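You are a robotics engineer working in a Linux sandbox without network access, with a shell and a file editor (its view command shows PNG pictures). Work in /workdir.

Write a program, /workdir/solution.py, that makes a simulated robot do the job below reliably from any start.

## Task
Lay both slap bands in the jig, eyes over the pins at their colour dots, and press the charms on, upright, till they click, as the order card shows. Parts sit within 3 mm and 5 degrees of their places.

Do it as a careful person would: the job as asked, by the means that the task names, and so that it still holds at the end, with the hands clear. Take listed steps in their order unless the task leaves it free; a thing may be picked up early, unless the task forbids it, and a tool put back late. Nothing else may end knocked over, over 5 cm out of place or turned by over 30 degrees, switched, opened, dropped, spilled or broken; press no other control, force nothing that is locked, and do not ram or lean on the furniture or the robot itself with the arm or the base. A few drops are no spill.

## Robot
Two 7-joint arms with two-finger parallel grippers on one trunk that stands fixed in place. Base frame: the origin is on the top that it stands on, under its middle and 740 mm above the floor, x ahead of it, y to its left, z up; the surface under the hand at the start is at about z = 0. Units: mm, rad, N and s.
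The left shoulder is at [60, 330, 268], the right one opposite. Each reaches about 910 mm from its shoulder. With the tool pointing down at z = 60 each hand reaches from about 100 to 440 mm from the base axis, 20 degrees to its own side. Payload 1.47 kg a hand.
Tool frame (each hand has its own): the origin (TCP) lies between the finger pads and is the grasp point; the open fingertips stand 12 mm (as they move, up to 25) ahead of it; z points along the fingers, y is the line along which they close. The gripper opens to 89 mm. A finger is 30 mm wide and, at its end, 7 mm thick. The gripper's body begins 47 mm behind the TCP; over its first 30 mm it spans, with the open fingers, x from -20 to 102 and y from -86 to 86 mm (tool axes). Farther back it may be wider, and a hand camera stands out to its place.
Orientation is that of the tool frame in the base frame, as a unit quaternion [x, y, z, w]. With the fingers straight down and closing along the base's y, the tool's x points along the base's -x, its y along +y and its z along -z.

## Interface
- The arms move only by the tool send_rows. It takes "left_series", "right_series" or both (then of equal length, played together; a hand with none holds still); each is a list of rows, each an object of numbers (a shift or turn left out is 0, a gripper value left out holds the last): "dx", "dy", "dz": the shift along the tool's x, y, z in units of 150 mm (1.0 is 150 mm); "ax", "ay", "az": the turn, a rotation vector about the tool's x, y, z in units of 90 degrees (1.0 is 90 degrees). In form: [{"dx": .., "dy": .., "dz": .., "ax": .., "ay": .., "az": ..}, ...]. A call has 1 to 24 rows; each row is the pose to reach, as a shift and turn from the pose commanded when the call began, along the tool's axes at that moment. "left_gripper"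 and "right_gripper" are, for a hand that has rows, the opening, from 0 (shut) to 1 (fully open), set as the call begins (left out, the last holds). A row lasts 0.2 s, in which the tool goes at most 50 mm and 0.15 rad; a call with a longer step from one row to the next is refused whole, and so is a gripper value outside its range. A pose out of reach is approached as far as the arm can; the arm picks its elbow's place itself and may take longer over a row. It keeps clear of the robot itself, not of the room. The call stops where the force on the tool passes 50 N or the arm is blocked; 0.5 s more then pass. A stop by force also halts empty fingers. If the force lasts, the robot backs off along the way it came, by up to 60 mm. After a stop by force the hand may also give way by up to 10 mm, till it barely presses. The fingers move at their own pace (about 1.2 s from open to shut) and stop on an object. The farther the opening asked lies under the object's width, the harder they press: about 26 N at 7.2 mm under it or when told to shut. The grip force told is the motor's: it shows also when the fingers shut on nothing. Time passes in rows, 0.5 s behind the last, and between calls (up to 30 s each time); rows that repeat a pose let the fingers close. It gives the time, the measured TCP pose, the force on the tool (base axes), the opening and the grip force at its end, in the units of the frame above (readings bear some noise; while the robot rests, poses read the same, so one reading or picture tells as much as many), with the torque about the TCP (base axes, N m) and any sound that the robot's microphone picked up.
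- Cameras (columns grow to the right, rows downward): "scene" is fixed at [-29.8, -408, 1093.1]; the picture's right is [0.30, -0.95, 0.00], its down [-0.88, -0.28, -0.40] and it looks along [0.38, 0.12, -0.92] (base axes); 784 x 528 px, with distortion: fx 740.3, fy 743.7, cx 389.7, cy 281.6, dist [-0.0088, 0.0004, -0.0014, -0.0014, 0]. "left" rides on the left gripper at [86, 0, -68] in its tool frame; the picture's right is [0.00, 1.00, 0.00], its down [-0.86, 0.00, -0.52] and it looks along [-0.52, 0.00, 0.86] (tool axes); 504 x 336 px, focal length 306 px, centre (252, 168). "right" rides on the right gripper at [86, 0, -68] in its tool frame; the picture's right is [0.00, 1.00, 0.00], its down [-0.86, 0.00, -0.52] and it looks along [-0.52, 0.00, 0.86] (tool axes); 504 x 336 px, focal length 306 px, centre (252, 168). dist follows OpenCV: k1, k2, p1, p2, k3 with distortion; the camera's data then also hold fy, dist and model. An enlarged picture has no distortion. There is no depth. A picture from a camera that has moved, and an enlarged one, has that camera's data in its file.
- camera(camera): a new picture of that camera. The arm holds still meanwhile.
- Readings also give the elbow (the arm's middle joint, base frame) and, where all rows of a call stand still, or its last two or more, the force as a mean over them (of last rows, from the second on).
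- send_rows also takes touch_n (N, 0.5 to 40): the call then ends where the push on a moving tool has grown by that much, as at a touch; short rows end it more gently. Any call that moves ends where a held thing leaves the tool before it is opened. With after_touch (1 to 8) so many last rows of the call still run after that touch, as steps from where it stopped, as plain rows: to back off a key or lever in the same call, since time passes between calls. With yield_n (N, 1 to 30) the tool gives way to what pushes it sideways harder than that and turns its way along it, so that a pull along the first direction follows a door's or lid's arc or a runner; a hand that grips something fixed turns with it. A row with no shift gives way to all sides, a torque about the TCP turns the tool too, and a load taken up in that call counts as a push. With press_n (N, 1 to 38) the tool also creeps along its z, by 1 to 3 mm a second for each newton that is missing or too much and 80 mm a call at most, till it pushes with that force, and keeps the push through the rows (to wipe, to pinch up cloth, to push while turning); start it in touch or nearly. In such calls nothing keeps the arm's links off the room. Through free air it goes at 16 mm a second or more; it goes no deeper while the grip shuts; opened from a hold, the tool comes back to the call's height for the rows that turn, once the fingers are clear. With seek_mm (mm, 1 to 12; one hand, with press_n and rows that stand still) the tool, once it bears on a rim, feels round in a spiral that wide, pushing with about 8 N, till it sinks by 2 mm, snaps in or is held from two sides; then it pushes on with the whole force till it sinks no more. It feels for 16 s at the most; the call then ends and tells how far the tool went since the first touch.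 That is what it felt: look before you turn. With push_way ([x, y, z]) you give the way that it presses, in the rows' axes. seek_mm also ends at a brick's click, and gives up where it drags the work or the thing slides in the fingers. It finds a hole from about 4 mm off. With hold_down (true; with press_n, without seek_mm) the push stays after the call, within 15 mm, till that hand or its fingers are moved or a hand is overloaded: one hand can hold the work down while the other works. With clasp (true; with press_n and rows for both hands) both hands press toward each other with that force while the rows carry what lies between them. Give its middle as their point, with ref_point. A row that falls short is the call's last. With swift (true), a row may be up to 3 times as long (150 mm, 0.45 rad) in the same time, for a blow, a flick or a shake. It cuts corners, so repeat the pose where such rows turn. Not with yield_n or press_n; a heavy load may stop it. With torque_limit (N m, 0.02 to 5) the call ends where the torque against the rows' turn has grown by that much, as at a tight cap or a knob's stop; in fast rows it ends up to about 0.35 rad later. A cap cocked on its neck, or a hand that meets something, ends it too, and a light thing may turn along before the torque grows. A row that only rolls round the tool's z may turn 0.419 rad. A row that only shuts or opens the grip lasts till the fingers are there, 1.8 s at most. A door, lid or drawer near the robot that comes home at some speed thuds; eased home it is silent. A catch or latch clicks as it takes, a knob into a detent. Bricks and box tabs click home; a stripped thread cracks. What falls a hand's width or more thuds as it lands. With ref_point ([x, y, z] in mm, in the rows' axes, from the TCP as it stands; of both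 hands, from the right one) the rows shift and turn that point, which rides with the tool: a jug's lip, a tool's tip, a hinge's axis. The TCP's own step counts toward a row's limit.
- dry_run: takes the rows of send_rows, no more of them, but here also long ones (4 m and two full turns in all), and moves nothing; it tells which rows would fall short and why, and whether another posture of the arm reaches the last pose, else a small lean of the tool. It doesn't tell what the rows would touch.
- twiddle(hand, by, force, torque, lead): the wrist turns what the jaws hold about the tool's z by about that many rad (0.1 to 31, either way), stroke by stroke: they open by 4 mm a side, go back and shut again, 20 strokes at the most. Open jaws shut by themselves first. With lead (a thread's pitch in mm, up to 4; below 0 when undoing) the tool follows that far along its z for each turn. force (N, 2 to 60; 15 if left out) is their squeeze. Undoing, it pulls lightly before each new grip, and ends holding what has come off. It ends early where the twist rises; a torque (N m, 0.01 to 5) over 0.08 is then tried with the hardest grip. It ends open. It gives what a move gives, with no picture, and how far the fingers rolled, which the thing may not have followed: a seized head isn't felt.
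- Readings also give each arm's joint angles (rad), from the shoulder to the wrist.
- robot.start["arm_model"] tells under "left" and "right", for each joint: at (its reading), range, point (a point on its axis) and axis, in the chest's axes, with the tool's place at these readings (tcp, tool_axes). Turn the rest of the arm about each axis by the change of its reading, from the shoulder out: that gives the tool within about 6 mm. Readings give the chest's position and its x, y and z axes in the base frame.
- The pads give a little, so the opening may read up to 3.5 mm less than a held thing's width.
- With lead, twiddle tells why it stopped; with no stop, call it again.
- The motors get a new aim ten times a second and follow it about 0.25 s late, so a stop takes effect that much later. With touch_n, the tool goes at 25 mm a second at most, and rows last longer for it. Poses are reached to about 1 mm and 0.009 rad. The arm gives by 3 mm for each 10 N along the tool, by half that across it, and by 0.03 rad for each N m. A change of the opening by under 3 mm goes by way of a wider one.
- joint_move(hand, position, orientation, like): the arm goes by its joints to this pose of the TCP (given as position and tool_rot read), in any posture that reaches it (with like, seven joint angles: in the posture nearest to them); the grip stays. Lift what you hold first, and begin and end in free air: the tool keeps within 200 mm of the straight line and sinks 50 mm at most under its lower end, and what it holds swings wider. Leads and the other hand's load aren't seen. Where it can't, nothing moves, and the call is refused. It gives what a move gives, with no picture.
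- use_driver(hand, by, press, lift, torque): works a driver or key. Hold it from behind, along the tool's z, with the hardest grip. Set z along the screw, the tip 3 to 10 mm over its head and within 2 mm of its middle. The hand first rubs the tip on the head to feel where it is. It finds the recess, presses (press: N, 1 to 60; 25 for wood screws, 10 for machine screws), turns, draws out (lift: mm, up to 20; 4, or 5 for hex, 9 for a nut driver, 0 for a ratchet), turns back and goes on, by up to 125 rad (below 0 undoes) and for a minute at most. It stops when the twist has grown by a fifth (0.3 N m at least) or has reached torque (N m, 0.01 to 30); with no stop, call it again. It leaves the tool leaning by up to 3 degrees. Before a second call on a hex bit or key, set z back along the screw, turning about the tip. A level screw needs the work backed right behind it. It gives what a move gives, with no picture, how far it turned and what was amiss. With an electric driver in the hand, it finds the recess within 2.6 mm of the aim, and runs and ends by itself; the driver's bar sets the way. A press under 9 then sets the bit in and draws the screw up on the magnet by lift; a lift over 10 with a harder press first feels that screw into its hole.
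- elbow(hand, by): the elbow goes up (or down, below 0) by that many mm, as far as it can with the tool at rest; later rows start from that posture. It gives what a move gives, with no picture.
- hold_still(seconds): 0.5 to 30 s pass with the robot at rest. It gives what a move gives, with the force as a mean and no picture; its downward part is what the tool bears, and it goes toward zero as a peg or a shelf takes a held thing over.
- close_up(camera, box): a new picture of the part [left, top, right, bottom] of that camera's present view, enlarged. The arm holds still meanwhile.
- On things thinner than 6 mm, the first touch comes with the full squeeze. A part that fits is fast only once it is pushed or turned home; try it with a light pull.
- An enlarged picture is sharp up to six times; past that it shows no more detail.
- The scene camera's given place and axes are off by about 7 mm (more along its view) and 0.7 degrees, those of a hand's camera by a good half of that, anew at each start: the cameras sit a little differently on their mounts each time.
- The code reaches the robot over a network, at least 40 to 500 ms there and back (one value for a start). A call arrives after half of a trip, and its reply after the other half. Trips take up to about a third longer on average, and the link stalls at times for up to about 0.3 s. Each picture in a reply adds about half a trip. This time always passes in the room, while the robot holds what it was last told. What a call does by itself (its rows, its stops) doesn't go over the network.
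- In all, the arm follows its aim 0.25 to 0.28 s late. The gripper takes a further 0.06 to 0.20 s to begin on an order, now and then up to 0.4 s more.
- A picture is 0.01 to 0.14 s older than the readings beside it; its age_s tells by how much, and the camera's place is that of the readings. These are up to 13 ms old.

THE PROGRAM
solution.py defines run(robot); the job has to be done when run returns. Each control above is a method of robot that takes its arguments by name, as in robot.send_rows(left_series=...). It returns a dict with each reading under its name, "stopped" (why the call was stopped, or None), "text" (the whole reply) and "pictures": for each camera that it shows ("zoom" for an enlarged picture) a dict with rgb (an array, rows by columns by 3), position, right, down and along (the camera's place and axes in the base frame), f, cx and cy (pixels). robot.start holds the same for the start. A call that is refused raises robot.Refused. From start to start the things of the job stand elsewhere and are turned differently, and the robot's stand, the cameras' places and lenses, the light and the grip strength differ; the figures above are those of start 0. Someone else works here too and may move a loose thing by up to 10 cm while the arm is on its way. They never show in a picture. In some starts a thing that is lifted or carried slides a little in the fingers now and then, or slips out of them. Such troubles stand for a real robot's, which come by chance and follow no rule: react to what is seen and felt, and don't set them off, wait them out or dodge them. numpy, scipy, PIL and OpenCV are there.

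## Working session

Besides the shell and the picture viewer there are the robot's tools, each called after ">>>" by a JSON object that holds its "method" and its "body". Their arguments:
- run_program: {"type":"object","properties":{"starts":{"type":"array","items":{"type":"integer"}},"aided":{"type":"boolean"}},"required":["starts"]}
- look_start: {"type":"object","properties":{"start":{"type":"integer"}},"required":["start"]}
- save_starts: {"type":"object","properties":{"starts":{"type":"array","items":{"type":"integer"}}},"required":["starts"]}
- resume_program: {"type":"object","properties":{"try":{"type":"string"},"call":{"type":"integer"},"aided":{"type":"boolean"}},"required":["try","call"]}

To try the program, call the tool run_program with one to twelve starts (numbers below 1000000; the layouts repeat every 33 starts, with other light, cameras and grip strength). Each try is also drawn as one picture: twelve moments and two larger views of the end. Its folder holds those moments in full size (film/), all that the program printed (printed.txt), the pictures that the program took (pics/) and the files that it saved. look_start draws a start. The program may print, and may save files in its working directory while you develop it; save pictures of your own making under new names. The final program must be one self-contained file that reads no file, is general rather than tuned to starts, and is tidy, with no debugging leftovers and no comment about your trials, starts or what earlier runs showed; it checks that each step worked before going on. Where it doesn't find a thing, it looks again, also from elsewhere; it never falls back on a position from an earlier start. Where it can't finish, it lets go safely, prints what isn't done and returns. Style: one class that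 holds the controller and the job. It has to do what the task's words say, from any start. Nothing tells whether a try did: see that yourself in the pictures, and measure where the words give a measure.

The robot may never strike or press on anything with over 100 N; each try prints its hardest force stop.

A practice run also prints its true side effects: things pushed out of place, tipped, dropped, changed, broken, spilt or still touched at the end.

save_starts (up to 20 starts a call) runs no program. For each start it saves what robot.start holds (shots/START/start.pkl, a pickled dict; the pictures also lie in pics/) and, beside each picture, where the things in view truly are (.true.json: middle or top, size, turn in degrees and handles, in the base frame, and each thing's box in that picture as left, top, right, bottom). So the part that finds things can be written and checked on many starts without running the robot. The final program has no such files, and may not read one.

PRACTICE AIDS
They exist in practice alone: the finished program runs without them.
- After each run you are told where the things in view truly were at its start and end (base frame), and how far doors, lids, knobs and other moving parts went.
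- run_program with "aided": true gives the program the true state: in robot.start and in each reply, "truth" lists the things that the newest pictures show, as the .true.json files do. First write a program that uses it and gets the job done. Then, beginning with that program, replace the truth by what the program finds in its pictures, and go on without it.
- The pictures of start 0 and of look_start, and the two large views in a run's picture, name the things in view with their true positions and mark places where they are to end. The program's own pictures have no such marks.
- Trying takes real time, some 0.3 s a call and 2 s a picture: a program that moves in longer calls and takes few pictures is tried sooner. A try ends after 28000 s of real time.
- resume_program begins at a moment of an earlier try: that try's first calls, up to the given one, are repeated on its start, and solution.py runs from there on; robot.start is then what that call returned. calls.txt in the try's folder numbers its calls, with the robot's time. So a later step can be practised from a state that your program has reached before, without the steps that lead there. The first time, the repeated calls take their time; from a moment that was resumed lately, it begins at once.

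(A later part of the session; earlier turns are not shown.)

```bash
cd /workdir; cat src/a_head.py src/b_vision.py
```

```text
"""Lays two slap bands in their jig and presses charms onto them as the order card shows.

Everything is found with the two hand cameras. Lengths are in mm, angles in rad, poses are 4 x 4
matrices in the base frame. The x axis of the jig and of a band runs from the eye to the far end;
the y axis of a charm points to the top of its sign. The origin of each lies in its top face.
"""
from functools import lru_cache
from itertools import islice, product
from types import SimpleNamespace as Thing

import cv2
import numpy as np
from numpy import radians as rad
from numpy.linalg import inv, norm
from scipy import ndimage
from scipy.spatial.transform import Rotation

SIDE = {'left': 1, 'right': -1}
PICTURE = np.array([504, 336])

JIG_TOP = 20.0
LANES = (36.0, -36.0)
EYE_X = -104.0
STUDS_X = -76.0 + 28.0 * np.arange(7)
DOTS = np.array([[-128.0, y, 0.0] for y in LANES])
GUIDES = np.array([[108.0, y + side * 16.8, 2.5] for y in LANES for side in (1, -1)])
BAND_THICK, BAND_WIDTH, REST_TOP = 3.0, 25.0, 16.0
CHARM_THICK, CHARM_WIDTH, BOARD_TOP = 10.0, 20.0, 7.0
BAND_LEVELS = BAND_THICK + np.array([0.0, REST_TOP, JIG_TOP])
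CHARM_LEVELS = CHARM_THICK + np.array([0.0, BOARD_TOP, JIG_TOP, JIG_TOP + BAND_THICK])


# ---------------------------------------------------------------- geometry

def wrap(angle, period=2 * np.pi):
    return (angle + period / 2) % period - period / 2


def frame(shift=(0, 0, 0), turn=(0, 0, 0)):
    pose = np.eye(4)
    pose[:3, :3] = Rotation.from_rotvec(turn).as_matrix()
    pose[:3, 3] = shift
    return pose


def level(place, yaw):
    return frame(place, (0, 0, yaw))


def tool(place, yaw, pitch=0.0):
    """A tool that points down, with its camera on the side that yaw names."""
    return level(place, yaw) @ frame(turn=(np.pi, 0, 0)) @ frame(turn=(0, pitch, 0))


def heading(pose):
    return np.arctan2(pose[1, 0], pose[0, 0])


def tilt(pose):
    return np.arccos(np.clip(pose[2, 2], -1, 1))


def turn_between(a, b):
    return Rotation.from_matrix(a[:3, :3].T @ b[:3, :3]).as_rotvec()


def carry(pose, points):
    return np.asarray(points, float) @ pose[:3, :3].T + pose[:3, 3]


def raised(pose, by):
    return frame((0, 0, by)) @ pose


def apart(a, b):
    """The distance over the table between two poses."""
    return norm(a[:2, 3] - b[:2, 3])


def lattice(xs, ys, zs):
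    return np.array(list(product(xs, ys, zs)), float)


def ring(x, y, z, radius, angles=np.arange(0, 360, 10)):
    a = rad(angles)
    return np.c_[x + radius * np.cos(a), y + radius * np.sin(a), np.full(len(a), z)]


def tip_reach(opening):
    """How far the fingertips stand ahead of the TCP."""
    return np.sqrt(55.0 ** 2 - ((opening - 18.0) / 2) ** 2) - 29.6


def finger_corners(opening, side):
    """A convex body around one finger, in tool axes."""
    inner, tip = opening / 2, tip_reach(opening)
    return np.vstack([lattice((-15, 15), (side * inner, side * (inner + thick)), [tip - back])
                      for back, thick in ((0, 7), (28, 15), (62, 34))])


# ---------------------------------------------------------------- shapes of the parts

def outline(points, hole=False, convex=True, weight=1.0, crease=False):
    """An outline where the thing's own colour ends or, for a crease, where the colour changes at all."""
    return Thing(points=np.asarray(points, float), sign=-1 if hole else 1, convex=convex, weight=weight, crease=crease)


def band_corners():
    quarter = np.arange(0, 91, 15)
    corners = ((1, 1, 8.5, 0), (-1, 1, 6.0, 90), (-1, -1, 6.0, 180), (1, -1, 8.5, 270))
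    return np.vstack([ring(sx * (115 - r), sy * (BAND_WIDTH / 2 - r), z, r, a + quarter)
                      for sx, sy, r, a in corners for z in (-0.3, 0.3 - BAND_THICK)])


def stud_outline(x):
    return outline(np.vstack([ring(x, 0, 3.6, 2.75), ring(x, 0, 5.0, 1.6)]), hole=True)


JIG = Thing(body=lattice(np.arange(-120, 121, 16), (-66, -8, 8, 66), [0]),
            parts=[outline(lattice((-139.7, 139.7), (-74.7, 74.7), (-0.5, -19.5)), weight=0.4)]
            + [outline(ring(*dot, 6.0), hole=True) for dot in DOTS]
            + [outline(guide + lattice((-3.9, 3.9), (-3.5, 3.5), (-2.5, 2.3)), hole=True) for guide in GUIDES])
BAND = Thing(body=lattice(np.arange(-90, 107, 7), (-7, 7), [0]),
             parts=[outline(band_corners()), outline(ring(EYE_X, 0, -1.5, 3.0), hole=True)]
             + [stud_outline(x) for x in STUDS_X])
RIM = Thing(body=ring(0, 0, 0, 8.3),
            parts=[outline(np.vstack([ring(0, 0, z, r, np.arange(0, 360, 5)) for z, r in ((0, 9), (-1, 10), (-9.4, 10))]),
                           crease=True),
                   outline(ring(0, 0, 0, 9, np.arange(0, 360, 5)), weight=0.5, crease=True)])
CHARM_BODY, BAND_BODY = RIM.parts[0].points, lattice(np.linspace(-115, 115, 13), (-12.5, 12.5), (0, -BAND_THICK))


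# ---------------------------------------------------------------- pictures

def project(view, points):
    """Pixel places and depths of points given in the base frame."""
    seen = carry(inv(view.eye), points)
    depth = np.maximum(seen[..., 2], 1.0)
    return seen[..., :2] / depth[..., None] * view.f + view.centre, depth


def ground(view, pixels, z):
    """Where the rays of these pixels meet the level z."""
    flat = (np.asarray(pixels, float) - view.centre) / view.f
    rays = np.concatenate([flat, np.ones_like(flat[..., :1])], -1) @ view.eye[:3, :3].T
    return view.eye[:3, 3] + rays * (z - view.eye[2, 3]) / np.minimum(rays[..., 2:], -1e-3)


def sample(image, pixels):
    pixels = np.asarray(pixels, np.float32)
    rows = pixels if pixels.ndim == 3 else pixels.reshape(1, -1, 2)
    values = cv2.remap(image, rows, None, cv2.INTER_LINEAR)
    return values.reshape(pixels.shape[:-1] + image.shape[2:])


def visible(view, pixels):
    return sample(view.clear, pixels) > 0.99


def hide(view, points, margin=2.0):
    """Leaves the convex body with these corners out of all later measurements in this view."""
    pixels, depth = project(view, points)
    rim = np.vstack([pixels + np.outer(margin * view.f / depth, way) for way in product((-1, 1), repeat=2)])
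    cv2.fillConvexPoly(view.clear, cv2.convexHull(np.clip(rim, -3e4, 3e4).astype(np.int32)), 0.0)


SHADED = np.float32([1, 1, 1, 2.5])


def tint(rgb):
    """Colour coordinates in which shade counts for little (and for more, once multiplied by SHADED)."""
    rgb = np.asarray(rgb, np.float32) + 10
    total = rgb.sum(-1, keepdims=True)
    return np.concatenate([rgb / total, 0.07 * np.log(total)], -1)


def make_view(picture, correction):
    axes = Rotation.from_matrix(np.c_[picture['right'], picture['down'], picture['along']])
    told = frame(picture['position'], axes.as_rotvec())
    rgb = np.asarray(picture['rgb'], np.float32)
    return Thing(rgb=rgb, tint=tint(cv2.GaussianBlur(rgb, (0, 0), 0.6)), told=told, eye=told @ correction,
                 f=picture['f'], centre=np.array([picture['cx'], picture['cy']]) - 0.5,
                 clear=np.ones(rgb.shape[:2], np.float32))


def trace(view, pose, part):
    """Points along a part's outline as this view sees it, and its directions there (object frame)."""
    eye = carry(inv(pose), view.eye[:3, 3])
    points = part.points
    if part.convex:
        shadow = (points[:, :2] - eye[:2]) / np.maximum(eye[2] - points[:, 2:], 1.0) * 100
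        points = points[cv2.convexHull(shadow.astype(np.float32), returnPoints=False)[:, 0]]
    steps = np.roll(points, -1, 0) - points
    lengths = norm(steps, axis=1) + 1e-9
    run = np.r_[0, np.cumsum(lengths)]
    count = int(np.clip(run[-1] * view.f / norm(eye - points.mean(0)) / 2.5, 12, 240))
    at = (np.arange(count) + 0.5) * run[-1] / count
    index = np.searchsorted(run, at) - 1
    ways = steps[index] / lengths[index, None]
    return points[index] + ways * (at - run[index])[:, None], ways * part.sign


def find_edges(view, pose, model, reach):
    """Looks across the model's outlines, up to reach mm, for the place where its colour ends."""
    pixels, _ = project(view, carry(pose, model.body))
    pixels = pixels[visible(view, pixels)]
    if len(pixels) < 3:
        return None
    colour = np.median(sample(view.tint, pixels), 0)
    traces = [trace(view, pose, part) for part in model.parts]
    points, ways = (np.vstack(column) for column in zip(*traces))
    parts = np.repeat(np.arange(len(traces)), [len(t[0]) for t in traces])
    pixels, depth = project(view, carry(pose, points))
    along = project(view, carry(pose, points + 0.1 * ways))[0] - pixels
    normals = np.c_[-along[:, 1], along[:, 0]] / (norm(along, axis=1, keepdims=True) + 1e-9)
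    scale = view.f / depth
    span = np.maximum(reach * scale, 2.5)
    offsets = np.linspace(-1.4, 1.4, 29)
    lines = pixels[:, None] + normals[:, None] * (span[:, None] * offsets)[..., None]
    keep = visible(view, lines[:, 7:22]).all(1)
    if keep.sum() < 8:
        return None
    colours = sample(view.tint, lines[keep])
    rise = ndimage.gaussian_filter1d(np.minimum(norm(colours - colour, axis=2), 0.3), 1.3, axis=1, order=1)
    change = norm(ndimage.gaussian_filter1d(colours * SHADED, 1.3, axis=1, order=1), axis=2)
    rise = np.where(np.array([part.crease for part in model.parts])[parts[keep], None], change, rise)
    rise *= ndimage.minimum_filter1d(visible(view, lines[keep]), 5, axis=1)
    best = 4 + np.argmax((rise * (1 - 0.3 * offsets ** 2))[:, 4:-4], 1)
    before, peak, after = (rise[np.arange(len(best)), best + k] for k in (-1, 0, 1))
    between = np.clip(0.5 * (before - after) / np.minimum(before - 2 * peak + after, -1e-9), -1, 1)
    found = pixels[keep] + normals[keep] * ((offsets[best] + 0.1 * between) * span[keep])[:, None]
    return Thing(view=view, points=points[keep], normals=normals[keep], found=found, parts=parts[keep],
                 scale=scale[keep], span=span[keep], sharp=peak > 0.004)


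def fit(views, model, guess, spread, reaches=(6, 4, 2.5, 1.5, 1, 0.7), calibrate=False):
    """Fits a part's pose to its outlines in the views.

    spread tells how far the pose may lie from the guess (three shifts and three turns in the part's
    axes, the turns in degrees). With calibrate, the camera's seat on its mount is fitted too.
    The result holds the share of each outline that agrees with the pictures, and the points that do.
    """
    prior = np.r_[spread[:3], rad(spread[3:]), 0.5, [3.0] * 3 * calibrate, [0.01] * 3 * calibrate]
    weights = np.array([part.weight for part in model.parts])
    state = np.zeros(len(prior))

    def unpack(x):
        seat = frame(x[7:10], x[10:]) if calibrate else np.eye(4)
        return guess @ frame(x[:3], x[3:6]), seat

    def misses(x):
        pose, seat = unpack(x)
        result = []
        for e, eye in edges:
            seen = carry(inv(eye @ seat) @ pose, e.points)
            pixels = seen[:, :2] / seen[:, 2:] * e.view.f + e.view.centre
            result.append(((pixels - e.found) * e.normals).sum(1) + x[6])
        return np.concatenate(result)

    for reach in reaches:
        pose, seat = unpack(state)
        edges = [(find_edges(Thing(**{**vars(v), 'eye': v.eye @ seat}), pose, model, reach), v.eye) for v in views]
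        edges = [(e, eye) for e, eye in edges if e]
        if not edges:
            return Thing(pose=guess, seat=np.eye(4), agree=0 * weights, seen=0 * weights, matched=np.empty((0, 3)), score=0.0)
        points, parts, scale, span, sharp = (np.concatenate([getattr(e, name) for e, _ in edges])
                                             for name in ('points', 'parts', 'scale', 'span', 'sharp'))
        trust = sharp * weights[parts] / (0.8 ** 2 + (0.15 * scale) ** 2)
        miss = misses(state)
        slopes = np.stack([misses(state + 1e-3 * step) - miss for step in np.diag(prior)], 1) * 1e3
        change = np.zeros(len(prior))
        for width in (0.8, 0.4, 0.25, 0.2):
            weight = trust / (1 + ((miss + slopes @ change) / (width * span)) ** 2)
            change = -np.linalg.solve(slopes.T * weight @ slopes + np.eye(len(prior)),
                                      slopes.T * weight @ miss + state / prior)
        state = state + change * prior
    good = sharp & (np.abs(misses(state)) < 0.7 + 0.3 * scale)
    seen = np.bincount(parts, minlength=len(weights))
    agree = np.bincount(parts, good, len(weights)) / np.maximum(seen, 1)
    pose, seat = unpack(state)
    return Thing(pose=pose, seat=seat, agree=agree, seen=seen, matched=points[good],
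                 score=float(np.average(agree, weights=np.minimum(seen, 12))))
```

```bash
cd /workdir; cat src/f_ctrl.py src/g_find.py
```

```text
# ---------------------------------------------------------------- the robot and the job

OPEN, CHARM_OPENING, BAND_OPENING = 89.0, 32.0, 42.0
CARRY, HOVER, AIRY, HIGH = 82.0, 100.0, 220.0, 340.0
NEAR, FAR, ROLL = 212.0, 700.0, rad(165)
FLIP = rad(140)
WRIST = lattice((-75, 0, 60, 110), (-55, 0, 55), (-110, -160, -210))
PUSHES = (18.0, 26.0, 34.0)
ATTEMPTS = 6


@lru_cache(maxsize=None)
def hand_corners(opening):
    """Points on the outside of the hand and its camera, in tool axes."""
    wide = 42 + opening / 2
    return np.vstack([finger_corners(opening, 1), finger_corners(opening, -1),
                      lattice((-20, 20), np.linspace(-wide, wide, 5), (-47, -77)),
                      lattice((60, 102), (-45, 0, 45), (-47, -77))])


def underfoot(pose, obstacles, margin=1.5):
    """How many of the obstacle points (x, y, top) the fingertips would meet in taking a charm."""
    along, across = np.abs((obstacles[:, :2] - pose[:2, 3]) @ pose[:2, :2]).T
    return int(((along < 15 + margin) & (across > CHARM_WIDTH / 2 - margin) & (across < CHARM_OPENING / 2 + 7 + margin)
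                & (obstacles[:, 2] > pose[2, 3] - tip_reach(CHARM_OPENING) - 1.5)).sum())


def disc_points(place, top, radii=(5, 10)):
    return np.vstack([ring(place[0], place[1], top, radius, np.arange(0, 360, 15)) for radius in radii])


class Bracelets:
    """Drives both arms through the job. A step that fails raises RuntimeError and is taken up anew.

    An arm works in one of three postures: 0 is the plain one; in 1 and -1 the wrist is flipped
    outward, one way round or the other, so that the hand reaches close to the arm's own stand.
    """

    def __init__(self, robot):
        self.robot, self.now = robot, robot.start
        self.base = {hand: np.array(robot.start['arm_model'][hand]['point'][0][:2]) for hand in SIDE}
        self.seat = {hand: np.eye(4) for hand in SIDE}
        self.mount = {hand: inv(self.pose(hand)) @ make_view(robot.start['pictures'][hand], np.eye(4)).told
                      for hand in SIDE}
        self.aim = {hand: self.pose(hand) for hand in SIDE}
        self.posture, self.barred = dict.fromkeys(SIDE, 0), []
        self.hand, self.held, self.clicked = 'left', None, False
        self.jig = self.card = self.table = self.room = None
        self.table_colour, self.calibrated = {}, set()
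        self.lanes = [Thing(y=y, colour=None, band=None, done=False, failures=0) for y in LANES]
        self.slots, self.designs, self.charms, self.views, self.leads = [], [], [], [], []
        self.spots, self.surveys, self.reviewed = np.empty((0, 3)), 0, False

    # ------------------------------------------------------------ what an arm can do

    def pose(self, hand=None):
        hand = hand or self.hand
        return frame(self.now[hand + '_position'], Rotation.from_quat(self.now[hand + '_tool_rot']).as_rotvec())

    def opening(self, hand=None):
        return self.now[(hand or self.hand) + '_width']

    def spoke(self, hand, pose):
        """The way from an arm's stand to its wrist."""
        return pose[:2, 3] - 247 * pose[:2, 2] - self.base[hand]

    def bearing(self, hand, pose):
        return np.arctan2(*self.spoke(hand, pose)[::-1])

    def roll(self, hand, pose, posture=0):
        """The tool's yaw against the arm's direction, outward positive, within the wrist's one full turn."""
        yaw = np.arctan2(pose[0, 1], -pose[1, 1])
        return wrap(SIDE[hand] * (yaw - self.bearing(hand, pose)) - posture * FLIP) + posture * FLIP

    def posture_for(self, hand, *poses):
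        nearest = min(poses, key=lambda pose: norm(self.spoke(hand, pose)))
        return 0 if norm(self.spoke(hand, nearest)) > NEAR else 1 if self.roll(hand, nearest) > 0 else -1

    def slack(self, hand, pose, posture):
        """About how many mm this pose lies inside what the arm reaches."""
        radius, roll = norm(self.spoke(hand, pose)), self.roll(hand, pose, posture)
        limits = [norm(self.spoke(other, pose)) - 185 for other in SIDE if other != hand]
        limits.append(60 * (ROLL - abs(roll - posture * FLIP)))
        if posture:
            return min(*limits, radius - np.clip(109 + 40 * abs(wrap(roll)), 129, 182), 470 - radius, 440 - pose[0, 3])
        return min(*limits, radius - NEAR, FAR - radius)

    def free(self, poses, opening, load=None):
        """Whether the hand and its load keep off the card and the robot's stands in all these poses."""
        corners = hand_corners(round(opening)) if load is None else np.vstack([hand_corners(round(opening)), load])
        points = np.vstack([carry(pose, corners) for pose in poses])
        stands = [(base, 62) for base in self.base.values()] + [((0, 0), 42)]
        if any(((norm(points[:, :2] - place, axis=1) < radius) & (points[:, 2] < 330)).any() for place, radius in stands):
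            return False
        if self.card is None:
            return True
        points = np.vstack([points] + [carry(pose, WRIST) for pose in poses])
        local = carry(inv(self.card), points)
        beside = (local[:, 0] < CARD_FACE[0, 0] - 10) | (local[:, 0] > CARD_FACE[-1, 0] + 10)
        return bool((beside | (local[:, 2] > 10) | (points[:, 2] > carry(self.card, CARD_FACE)[:, 2].max() + 20)).all())

    def within(self, hand, pose, opening, posture=0, load=None):
        """Whether this hand should be able to come down to the pose, and has not failed to."""
        return (self.slack(hand, pose, posture) > 0
                and not any(who == hand and apart(pose, bad) < 10 and abs(wrap(heading(pose) - heading(bad))) < 0.3
                            for who, bad in self.barred)
                and self.free([raised(pose, by) for by in (0, 35, 70)], opening, load))

    # ------------------------------------------------------------ moving

    def line(self, hand, start, goal, step=45.0, posture=None):
        """Poses from start to goal, a row apart; they bend round the arm's stand and slow down at the end.

        The tool turns the short way or, given a posture, the way that the wrist can.
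        """
        turns = [SIDE[hand] * self.roll(hand, pose, posture or 0) + self.bearing(hand, pose) for pose in (start, goal)]
        yaw = wrap(turns[1] - turns[0]) if posture is None else turns[1] - turns[0]
        lean = turn_between(level((0, 0, 0), yaw) @ start, goal)
        places = np.linspace(start[:3, 3], goal[:3, 3], 60)
        spokes = places[:, :2] - self.base[hand]
        radii = norm(spokes, axis=1)
        places[:, :2] += spokes * np.maximum(min(radii[0], radii[-1], 300) / radii - 1, 0)[:, None]
        run = np.r_[0, np.cumsum(norm(np.diff(places, axis=0), axis=1) + 1e-9)]
        count = max(1, np.ceil(run[-1] / step), np.ceil((abs(yaw) + norm(lean)) / 0.145))
        poses = []
        for share in np.r_[np.arange(1, count), count - 0.35, count] / count:
            pose = level((0, 0, 0), yaw * share) @ start @ frame(turn=lean * share)
            pose[:3, 3] = [np.interp(share * run[-1], run, column) for column in places.T]
            poses.append(pose)
        return poses

    def routes(self, goal, opening):
        """Ways up, across and to the goal that keep the working hand and its load off the room."""
        def moved(pose, x=None, z=0.0):
            return frame((0 if x is None else x - pose[0, 3], 0, max(0.0, z - pose[2, 3]))) @ pose

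        start = self.aim[self.hand]
        load = carry(self.held.grasp, self.held.points) if self.held else None
        if apart(start, goal) < 6 and norm(turn_between(start, goal)) < 0.1:
            yield self.line(self.hand, start, goal, 30.0)
        for z in (CARRY, HIGH):
            first, last = moved(start, z=z), moved(goal, z=z)
            for vias in ([], [moved(first, 340)], [moved(last, 340)], [moved(first, 340), moved(last, 340)]):
                stops = [start, first, *vias, last, goal]
                legs = [self.line(self.hand, a, b, posture=self.posture[self.hand]) if np.abs(a - b).max() > 1e-6 else []
                        for a, b in zip(stops, stops[1:])]
                if self.free(sum(legs[1:], [goal]), opening, load):
                    yield sum(legs, []) or [goal]

    @staticmethod
    def rows(origin, poses):
        rows, last = [], np.zeros(3)
        for pose in poses:
            turn = turn_between(origin, pose)
            lap = 2 * np.pi * turn / max(norm(turn), 1e-9)
            last = min((turn, turn - lap, turn + lap), key=lambda other: norm(other - last))
            step = np.r_[carry(inv(origin), pose[:3, 3]) / 150, last / (np.pi / 2)]
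            rows.append(dict(zip(('dx', 'dy', 'dz', 'ax', 'ay', 'az'), map(float, step))))
        return rows

    def reachable(self, poses):
        """Asks the robot whether the working hand could follow these poses from where it is."""
        few = poses[::-1][::len(poses) // 24 + 1][::-1]
        try:
            reply = self.robot.dry_run(**{self.hand + '_series': self.rows(self.aim[self.hand], few)})
        except self.robot.Refused:
            return False
        return 'short' not in reply['text']

    def play(self, paths, opening=None, **options):
        """Sends each hand along its poses and minds what is heard and felt. Returns whether they ran to the end."""
        count = max(map(len, paths.values()))
        paths = {hand: [self.aim[hand]] + poses + poses[-1:] * (count - len(poses)) for hand, poses in paths.items()}
        for first in range(0, count, 20):
            call = {hand + '_series': self.rows(poses[first], poses[first + 1:first + 21]) for hand, poses in paths.items()}
            if opening is not None:
                call.update({hand + '_gripper': opening / OPEN for hand in paths})
            self.now = self.robot.send_rows(**call, **options)
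            heard = self.now['text'].partition('heard')[2].partition('\n')[0]
            if 'snap' in heard or 'pop' in heard:
                self.clicked = heard.rfind('snap') > heard.rfind('pop')
            if self.now['stopped']:
                break
        for hand, poses in paths.items():
            self.follow(hand, poses[-1], unsure=self.now['stopped'] or 'press_n' in options)
        self.mind_load()
        return not self.now['stopped'] and all(norm(self.pose(hand)[:3, 3] - poses[-1][:3, 3]) < 12 for hand, poses in paths.items())

    def mind_load(self):
        if self.held and ('left the tool' in (self.now['stopped'] or '') or self.opening() < self.held.width - 5):
            self.held = None
            self.leads.append(self.pose())
            raise RuntimeError('the thing slipped out of the fingers')

    def follow(self, hand, goal, unsure):
        """Updates the pose about which the hand's landings scatter; short moves average the scatter out."""
        miss = carry(inv(goal), self.pose(hand)[:3, 3])
        share = 1.0 if unsure or norm(miss) > 3 else min(1.0, 0.4 + norm(goal[:3, 3] - self.aim[hand][:3, 3]) / 200)
        self.aim[hand] = goal @ frame(share * miss, share * turn_between(goal, self.pose(hand)))

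    def move(self, goal, step=45.0, **options):
        return self.play({self.hand: self.line(self.hand, self.aim[self.hand], goal, step)}, **options)

    def rise(self, height, step=45.0):
        if self.aim[self.hand][2, 3] < height - 3:
            self.move(raised(self.aim[self.hand], height - self.aim[self.hand][2, 3]), step)

    def grip(self, opening):
        self.play({self.hand: [self.aim[self.hand]]}, opening)

    def settle(self, goal, points, tolerance):
        """Corrects the hand till these points of it (tool axes) stand over their places at the goal."""
        for _ in range(3):
            if norm((carry(self.aim[self.hand], points) - carry(goal, points))[:, :2], axis=1).max() > tolerance:
                self.move(goal)

    def drifted(self):
        """Whether the working arm's elbow and wrist have wandered far from their posture."""
        joints = self.now[self.hand + '_joint angles']
        return abs(joints[2]) > 1.1 or abs(joints[4] - np.pi * self.posture[self.hand]) > 1.0

    def take_posture(self, posture, goal):
        """Sets the joints anew, in free air on the arm's own side, with the wrist turned as for the goal."""
        hand, side = self.hand, SIDE[self.hand]
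        place = np.r_[self.base[hand] + (237, side * 166), AIRY]
        ahead, roll = self.bearing(hand, frame(place)), self.roll(hand, goal, posture)
        there = tool(place, ahead + side * self.roll(hand, self.pose()))
        if not self.try_routes(there):
            self.rise(AIRY)
        like = [0.6 * posture - side * ahead, -0.3, -0.5 * posture, 2.4, 2.95 * posture, 0.9 - 1.8 * abs(posture), roll - 2.9 * posture]
        turn = Rotation.from_matrix(tool(place, ahead + side * roll)[:3, :3])
        self.now = self.robot.joint_move(hand=hand, position=place.tolist(), orientation=turn.as_quat().tolist(),
                                         like=[float(angle) for angle in like])
        wrist = self.now[hand + '_joint angles'][4]
        self.aim[hand], self.posture[hand] = self.pose(), int(np.sign(wrist)) * (abs(wrist) > np.pi / 2)
        self.mind_load()
        if self.now['stopped']:
            raise RuntimeError(f"the change of posture ended early: {self.now['stopped']}")

    def try_routes(self, goal, opening=None, onward=None):
        """Goes to the goal by the first route that the arm agrees to, along with a further pose behind it."""
        further = [] if onward is None else self.line(self.hand, goal, onward)
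        for poses in islice(self.routes(goal, opening or self.opening()), 3):
            if self.reachable(poses + further):
                if not self.play({self.hand: poses}, opening):
                    raise RuntimeError(f"the move ended early: {self.now['stopped'] or 'out of reach'}")
                return True
        return False

    def go(self, goal, opening=None, onward=None, posture=None):
        """Brings the working hand to the goal, by way of a new posture if need be. Returns whether it could."""
        fresh = posture is not None and (posture != self.posture[self.hand] or self.drifted())
        if not fresh and self.try_routes(goal, opening, onward):
            return True
        self.take_posture(self.posture_for(self.hand, goal) if posture is None else posture, goal)
        return self.try_routes(goal, opening, onward)

    def travel(self, goal, opening=None, onward=None, posture=None):
        if not self.go(goal, opening, onward, posture):
            self.barred.append((self.hand, goal))
            raise RuntimeError('no way to the next pose')

    def park(self, hand):
        goal = tool(np.r_[self.base[hand] + (50, SIDE[hand] * 390), 300], SIDE[hand] * rad(60))
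        if apart(self.pose(hand), goal) > 20:
            self.hand = hand
            if not self.go(goal, posture=0):
                raise RuntimeError(f'the {hand} hand could not be parked')

    def use(self, hand):
        """Parks the other hand and makes this the working one."""
        self.park(next(other for other in SIDE if other != hand))
        self.hand = hand

    # ------------------------------------------------------------ looking

    def look(self, point=None, zoom=1.0, hand=None):
        """A picture of a hand's camera, enlarged about a point, with the fingers left out."""
        hand = hand or self.hand
        box = np.r_[0, 0, PICTURE]
        if point is not None:
            whole = self.robot.start['pictures'][hand]
            seen = carry(inv(self.pose(hand) @ self.mount[hand] @ self.seat[hand]), point)
            half = PICTURE / 2 / zoom
            middle = np.clip(seen[:2] / max(seen[2], 1) * whole['f'] + (whole['cx'], whole['cy']), half, PICTURE - half)
            box = np.round(np.r_[middle - half, middle + half])
        reply = self.robot.close_up(camera=hand, box=[int(edge) for edge in box])
        view = make_view(reply['pictures']['zoom'], self.seat[hand])
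        view.hand, view.tool = hand, view.told @ inv(self.mount[hand])
        for side in (1, -1):
            hide(view, carry(view.tool, finger_corners(self.opening(hand), side)), 1.0 if hand in self.calibrated else 5.0)
        return view

    def camera_at(self, hand, place, yaw, pitch):
        pose = tool((0, 0, 0), yaw, pitch)
        return frame(place - carry(pose, self.mount[hand][:3, 3])) @ pose

    def aimed(self, hand, point, distance, yaw, pitch=0.0):
        """The tool pose that shows a point at this distance, above the fingers in the picture."""
        way = carry(tool((0, 0, 0), yaw, pitch), (-np.sin(rad(24)), 0, np.cos(rad(24))))
        return self.camera_at(hand, point - distance * way, yaw, pitch)

    def look_down_on(self, point, distance, yaw=0.0, period=rad(30), pitch=rad(15)):
        """Takes a picture of a point from above, if it can with this pitch and this yaw plus any number of periods."""
        stations = []
        for hand, turn, lean in product(SIDE, rad(np.arange(0, 360, 30)), rad([0, -15, -30])):
            goal = self.aimed(hand, point, distance, yaw + turn, pitch + lean)
            if self.within(hand, goal, OPEN):
                effort = 0.2 * abs(self.roll(hand, goal) - self.roll(hand, self.pose(hand))) + 0.8 * (hand != self.hand)
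                stations.append((effort + 2 * abs(wrap(turn, period)) + 2 * abs(lean), hand, goal))
        for _, hand, goal in sorted(stations, key=lambda station: station[0])[:5]:
            self.use(hand)
            if self.go(goal, OPEN, posture=0):
                return self.look()
        raise RuntimeError('no camera can be brought there')

    # ------------------------------------------------------------ finding

    def survey(self, for_charms=False):
        """Looks over the whole table with both cameras, each time from somewhat other places."""
        x, shift = ((385, 0), (430, 90), (330, 45), (470, 140))[self.surveys % 4]
        self.surveys += 1
        self.views = []
        for self.hand in sorted(SIDE, key=lambda hand: hand != self.hand):
            if self.posture[self.hand] or self.drifted():
                self.take_posture(0, self.pose())
            self.rise(HIGH)
        if for_charms:
            self.charms, self.spots = [], np.empty((0, 3))
        for y in (660 + shift / 3, 400 + shift, 140 + shift, 140)[:4 if shift else 3]:
            goals = {hand: self.camera_at(hand, (x, side * y, 440), -side * np.pi / 2, rad(24)) for hand, side in SIDE.items()}
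            for _ in range(2):
                if self.play({hand: self.line(hand, self.aim[hand], goal, posture=0) for hand, goal in goals.items()}, OPEN):
                    break
            for hand in SIDE:
                self.views.append(self.look(hand=hand))
                if for_charms:
                    self.scan(self.views[-1])
        if self.table_colour:
            self.map_table()

    def map_table(self):
        """Maps the table's extent and how far each place on it is from anything that lies there."""
        bare = mosaic(self.views, [bare_table(view, self.table_colour[view.hand]) for view in self.views], 0.0) > 0.5
        labels, _ = ndimage.label(ndimage.binary_opening(bare, iterations=3))
        sizes = np.bincount(labels.ravel())
        sizes[0] = 0
        ours = np.isin(labels, [label for label in np.nonzero(sizes > 1000)[0]
                                if norm(MAP[labels == label] - self.jig[:2, 3], axis=1).min() < 250])
        if ours.any():
            self.table = cv2.fillConvexPoly(np.zeros(ours.shape, np.uint8), cv2.convexHull(cv2.findNonZero(ours.astype(np.uint8))), 1)
            self.room = ndimage.distance_transform_edt(ours) * MAP_STEP

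    def find_jig(self):
        for _ in range(3):
            self.survey()
            found = locate_jig(self.views)
            if found and found.score > 0.45:
                self.jig = level((*found.pose[:2, 3], JIG_TOP), heading(found.pose))
                view = self.look_down_on(self.jig[:3, 3], 400)
                found = fit([view], JIG, self.jig, (9, 9, 5, .4, .4, 3), (10, 7, 4, 3, 2))
                if found.score > 0.45 and found.seen[1:3].all():
                    for lane, dot in zip(self.lanes, DOTS):
                        lane.colour = colour_at([view], carry(found.pose, ring(*dot, 2.0)))
                    self.jig = level((*found.pose[:2, 3], JIG_TOP), heading(found.pose))
                    return
        self.jig = None
        raise RuntimeError('the jig was not found')

    def calibrate(self, hand):
        """Finds how this hand's camera truly sits, from views of the jig all round."""
        self.use(hand)
        views, ahead = [], self.bearing(hand, self.jig)
        rounds = ((-125, 0), (-60, 22), (0, 0), (60, -10), (125, 20)), ((95, 0), (30, 15), (-30, -10), (-95, 15))
        for stations in rounds:
            for roll, pitch in stations:
                goal = self.aimed(hand, self.jig[:3, 3], 310, ahead + rad(roll), rad(pitch))
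                if self.within(hand, goal, OPEN) and self.go(goal, OPEN, posture=0):
                    views.append(self.look())
            if len(views) >= 4:
                break
        found = fit(views, JIG, self.jig, (10, 10, .7, .05, .05, 3), (10, 8, 6, 4, 3, 2, 1.5, 1), calibrate=True)
        if len(views) < 2 or found.score < 0.5:
            self.jig = None
            raise RuntimeError('the jig was not where it had been seen')
        self.seat[hand] = found.seat
        self.jig = level((*found.pose[:2, 3], JIG_TOP), heading(found.pose))
        self.table_colour[hand] = colour_at(views, carry(self.jig, ring(0, 0, -JIG_TOP, 1) * (190, 130, 1)))
        self.calibrated.add(hand)
        for view in self.views:
            view.eye = view.told @ self.seat[view.hand]

    def read_card(self):
        """Finds the card and takes from it the sign for each stud."""
        middle = card_guess(self.views, [lane.colour for lane in self.lanes])
        for aside, back in ((0, 350), (70, 380), (-70, 380), (0, 420), (140, 330), (-140, 330)):
            place = np.r_[middle + (-back, aside), 380]
            for hand in sorted(SIDE, key=lambda h: abs(norm(place[:2] - self.base[h]) - 350)):
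                goal = self.camera_at(hand, place, np.pi - np.arctan2(aside, back), -rad(31))
                self.use(hand)
                if abs(self.roll(hand, goal)) < rad(172) and self.go(goal, OPEN, posture=0):
                    if self.read_discs():
                        return
                    break
        raise RuntimeError('the order card could not be read')

    def read_discs(self):
        view = self.look()
        found = locate_card(view, [lane.colour for lane in self.lanes])
        if found is None:
            return False
        self.card, rows = found
        designs, slots = [], []
        for lane, row in zip(self.lanes, rows):
            for x, place in zip(STUDS_X, row):
                disc = self.card @ frame(place)
                design = read_design(self.look(disc[:3, 3], 5.0), disc)
                if design is None:
                    return False
                known = [d for d in designs if overlap(d.mask, design.mask) > 0.82 and same_colours(d.contrast, design.contrast)]
                designs += [] if known else [design]
                slots.append(Thing(lane=lane, x=x, design=(known or [design])[0], charm=None, done=False, failures=0))
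        self.designs, self.slots = designs, slots
        return True

    def find_band(self, lane):
        """Looks for a lane's band: where something was lost, where the last survey showed it, then anew."""
        for attempt in range(3):
            if attempt:
                self.survey()
            for view in self.views:
                hide(view, carry(self.card, CARD_FACE), 8)
            guesses, self.leads = self.leads + band_guesses(self.views, lane.colour)[:2], []
            for guess in guesses:
                for distance in (320, 360):
                    view = self.look_down_on(np.r_[guess[:2, 3], JIG_TOP], distance, heading(guess) + np.pi / 2, np.pi)
                    hide(view, carry(self.card, CARD_FACE), 8)
                    band = locate_band(view, lane.colour)
                    if band is not None:
                        return band
                    guess = next(iter(band_guesses([view], lane.colour)), None)
                    if guess is None:
                        break
        raise RuntimeError('a band was not found')

    def fit_band(self, views, lane, guess, spread, reaches=(5, 3, 2, 1, 0.7)):
        """Fits a lane's band, leaving out the charms that are on it."""
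        views = [Thing(**{**vars(view), 'clear': view.clear.copy()}) for view in views]
        for view, slot in product(views, self.slots):
            if slot.charm and slot.lane is lane:
                hide(view, carry(guess @ frame((slot.x, 0, CHARM_THICK)), CHARM_BODY), 1.0)
        return fit(views, BAND, guess, spread, reaches)

    def follow_jig(self, view):
        """Updates the jig's pose, for it slides under small pushes."""
        for reaches in ((3, 2, 1, 0.7), (12, 8, 5, 3, 2, 1, 0.7)):
            found = fit([view], JIG, self.jig, (reaches[0], reaches[0], .3, .1, .1, reaches[0] / 3), reaches)
            if found.score > 0.55:
                self.jig = level((*found.pose[:2, 3], JIG_TOP), heading(found.pose))
                return
        self.jig = None
        raise RuntimeError('the jig is no longer where it was seen')

    def laid_band(self, view, lane):
        """The pose of a band that this view shows flat in its lane, with the eye on the pin, or None."""
        found = self.fit_band([view], lane, self.lane_pose(lane), (1.5, 2, .2, .1, .1, 1), (4, 2.5, 1.5, 1, 0.7))
        ends = [(EYE_X, 0, 0), (GUIDES[0, 0], 0, 0)]
        misses = carry(inv(self.lane_pose(lane)) @ found.pose, ends) - ends
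        return found.pose if found.score > 0.45 and np.abs(misses[:, :2]).max() < 2.0 else None

    def search(self, place):
        """Looks for charms round a place where one was lost."""
        self.scan(self.look_down_on(np.r_[place[:2], CHARM_THICK], 340), place)

    def scan(self, view, near=None):
        """Enlarges each spot of this view that may be a charm and notes the charms of the order."""
        hide(view, carry(self.card, CARD_FACE), 8)
        places, strengths = spots(view, CHARM_WIDTH, CHARM_THICK)
        wanted = (on_map(self.table, places) > 0.5) & (strengths > (0.05 if self.surveys < 3 else 0.035))
        for base in self.base.values():
            wanted &= norm(places[:, :2] - base, axis=1) > 80
        if near is not None:
            wanted &= norm(places[:, :2] - near[:2], axis=1) < 170
        self.spots = np.vstack([self.spots, places[wanted & (strengths > 0.075)]])
        taken = [self.slot_pose(slot)[:3, 3] for slot in self.slots if slot.charm]
        for index in np.nonzero(wanted)[0]:
            pixel, distance = project(view, places[index])
            known = [project(view, place)[0] for place in taken + [charm.pose[:3, 3] for charm in self.charms]]
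            if not wanted[index] or any(norm(pixel - other) < 14 * view.f / distance for other in known):
                continue
            zoom = self.look(places[index], min(6.0, distance / 60), view.hand)
            whole = [visible(zoom, project(zoom, ring(*place, 16))[0]).all() for place in places]
            wanted &= ~np.array(whole)
            for charm in recognise(zoom, self.designs, distance):
                charm.pose[:3, 3] = ground(zoom, charm.pixel, size_up(zoom, charm).pose[2, 3].clip(10, 33))
                if all(norm(charm.pose[:2, 3] - place[:2]) > 12 for place in taken + [c.pose[:3, 3] for c in self.charms]):
                    charm.clutter = self.clutter(zoom, charm.pose)
                    self.charms.append(charm)

    def clutter(self, view, pose):
        """Points round a charm where the view shows something else than the bare table."""
        points = lattice(*[np.arange(-36, 37, 2.0)] * 2, [0]) + (*pose[:2, 3], BOARD_TOP / 2)
        others = Thing(**{**vars(view), 'clear': view.clear.copy()})
        hide(others, carry(pose, CHARM_BODY), 2.5)
        pixels, _ = project(view, points)
        covered = ndimage.binary_opening(~bare_table(view, self.table_colour[view.hand]) & (others.clear > 0.5), iterations=2)
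        return points[sample(covered.astype(np.float32), pixels) > 0.5] + (0, 0, BOARD_TOP / 2)

    def measure_charm(self, design, point):
        """The charm of this design near a point under the hand, or None."""
        view = self.look(point, 3.0)
        taken = [project(view, self.slot_pose(slot)[:3, 3])[0] for slot in self.slots if slot.charm]
        pixel, distance = project(view, point)
        found = [charm for charm in recognise(view, self.designs, distance) if charm.design is design
                 and all(norm(charm.pixel - other) > 8 * view.f / distance for other in taken)]
        if not found:
            return None
        charm = size_up(view, min(found, key=lambda c: norm(c.pixel - pixel)))
        charm.pose = laid_flat(view, charm.pose, CHARM_LEVELS)
        charm.clutter = self.clutter(view, charm.pose)
        return charm

    def lane_pose(self, lane):
        return self.jig @ frame((0, lane.y, BAND_THICK))

    def slot_pose(self, slot):
        return self.lane_pose(slot.lane) @ frame((slot.x, 0, CHARM_THICK))
```

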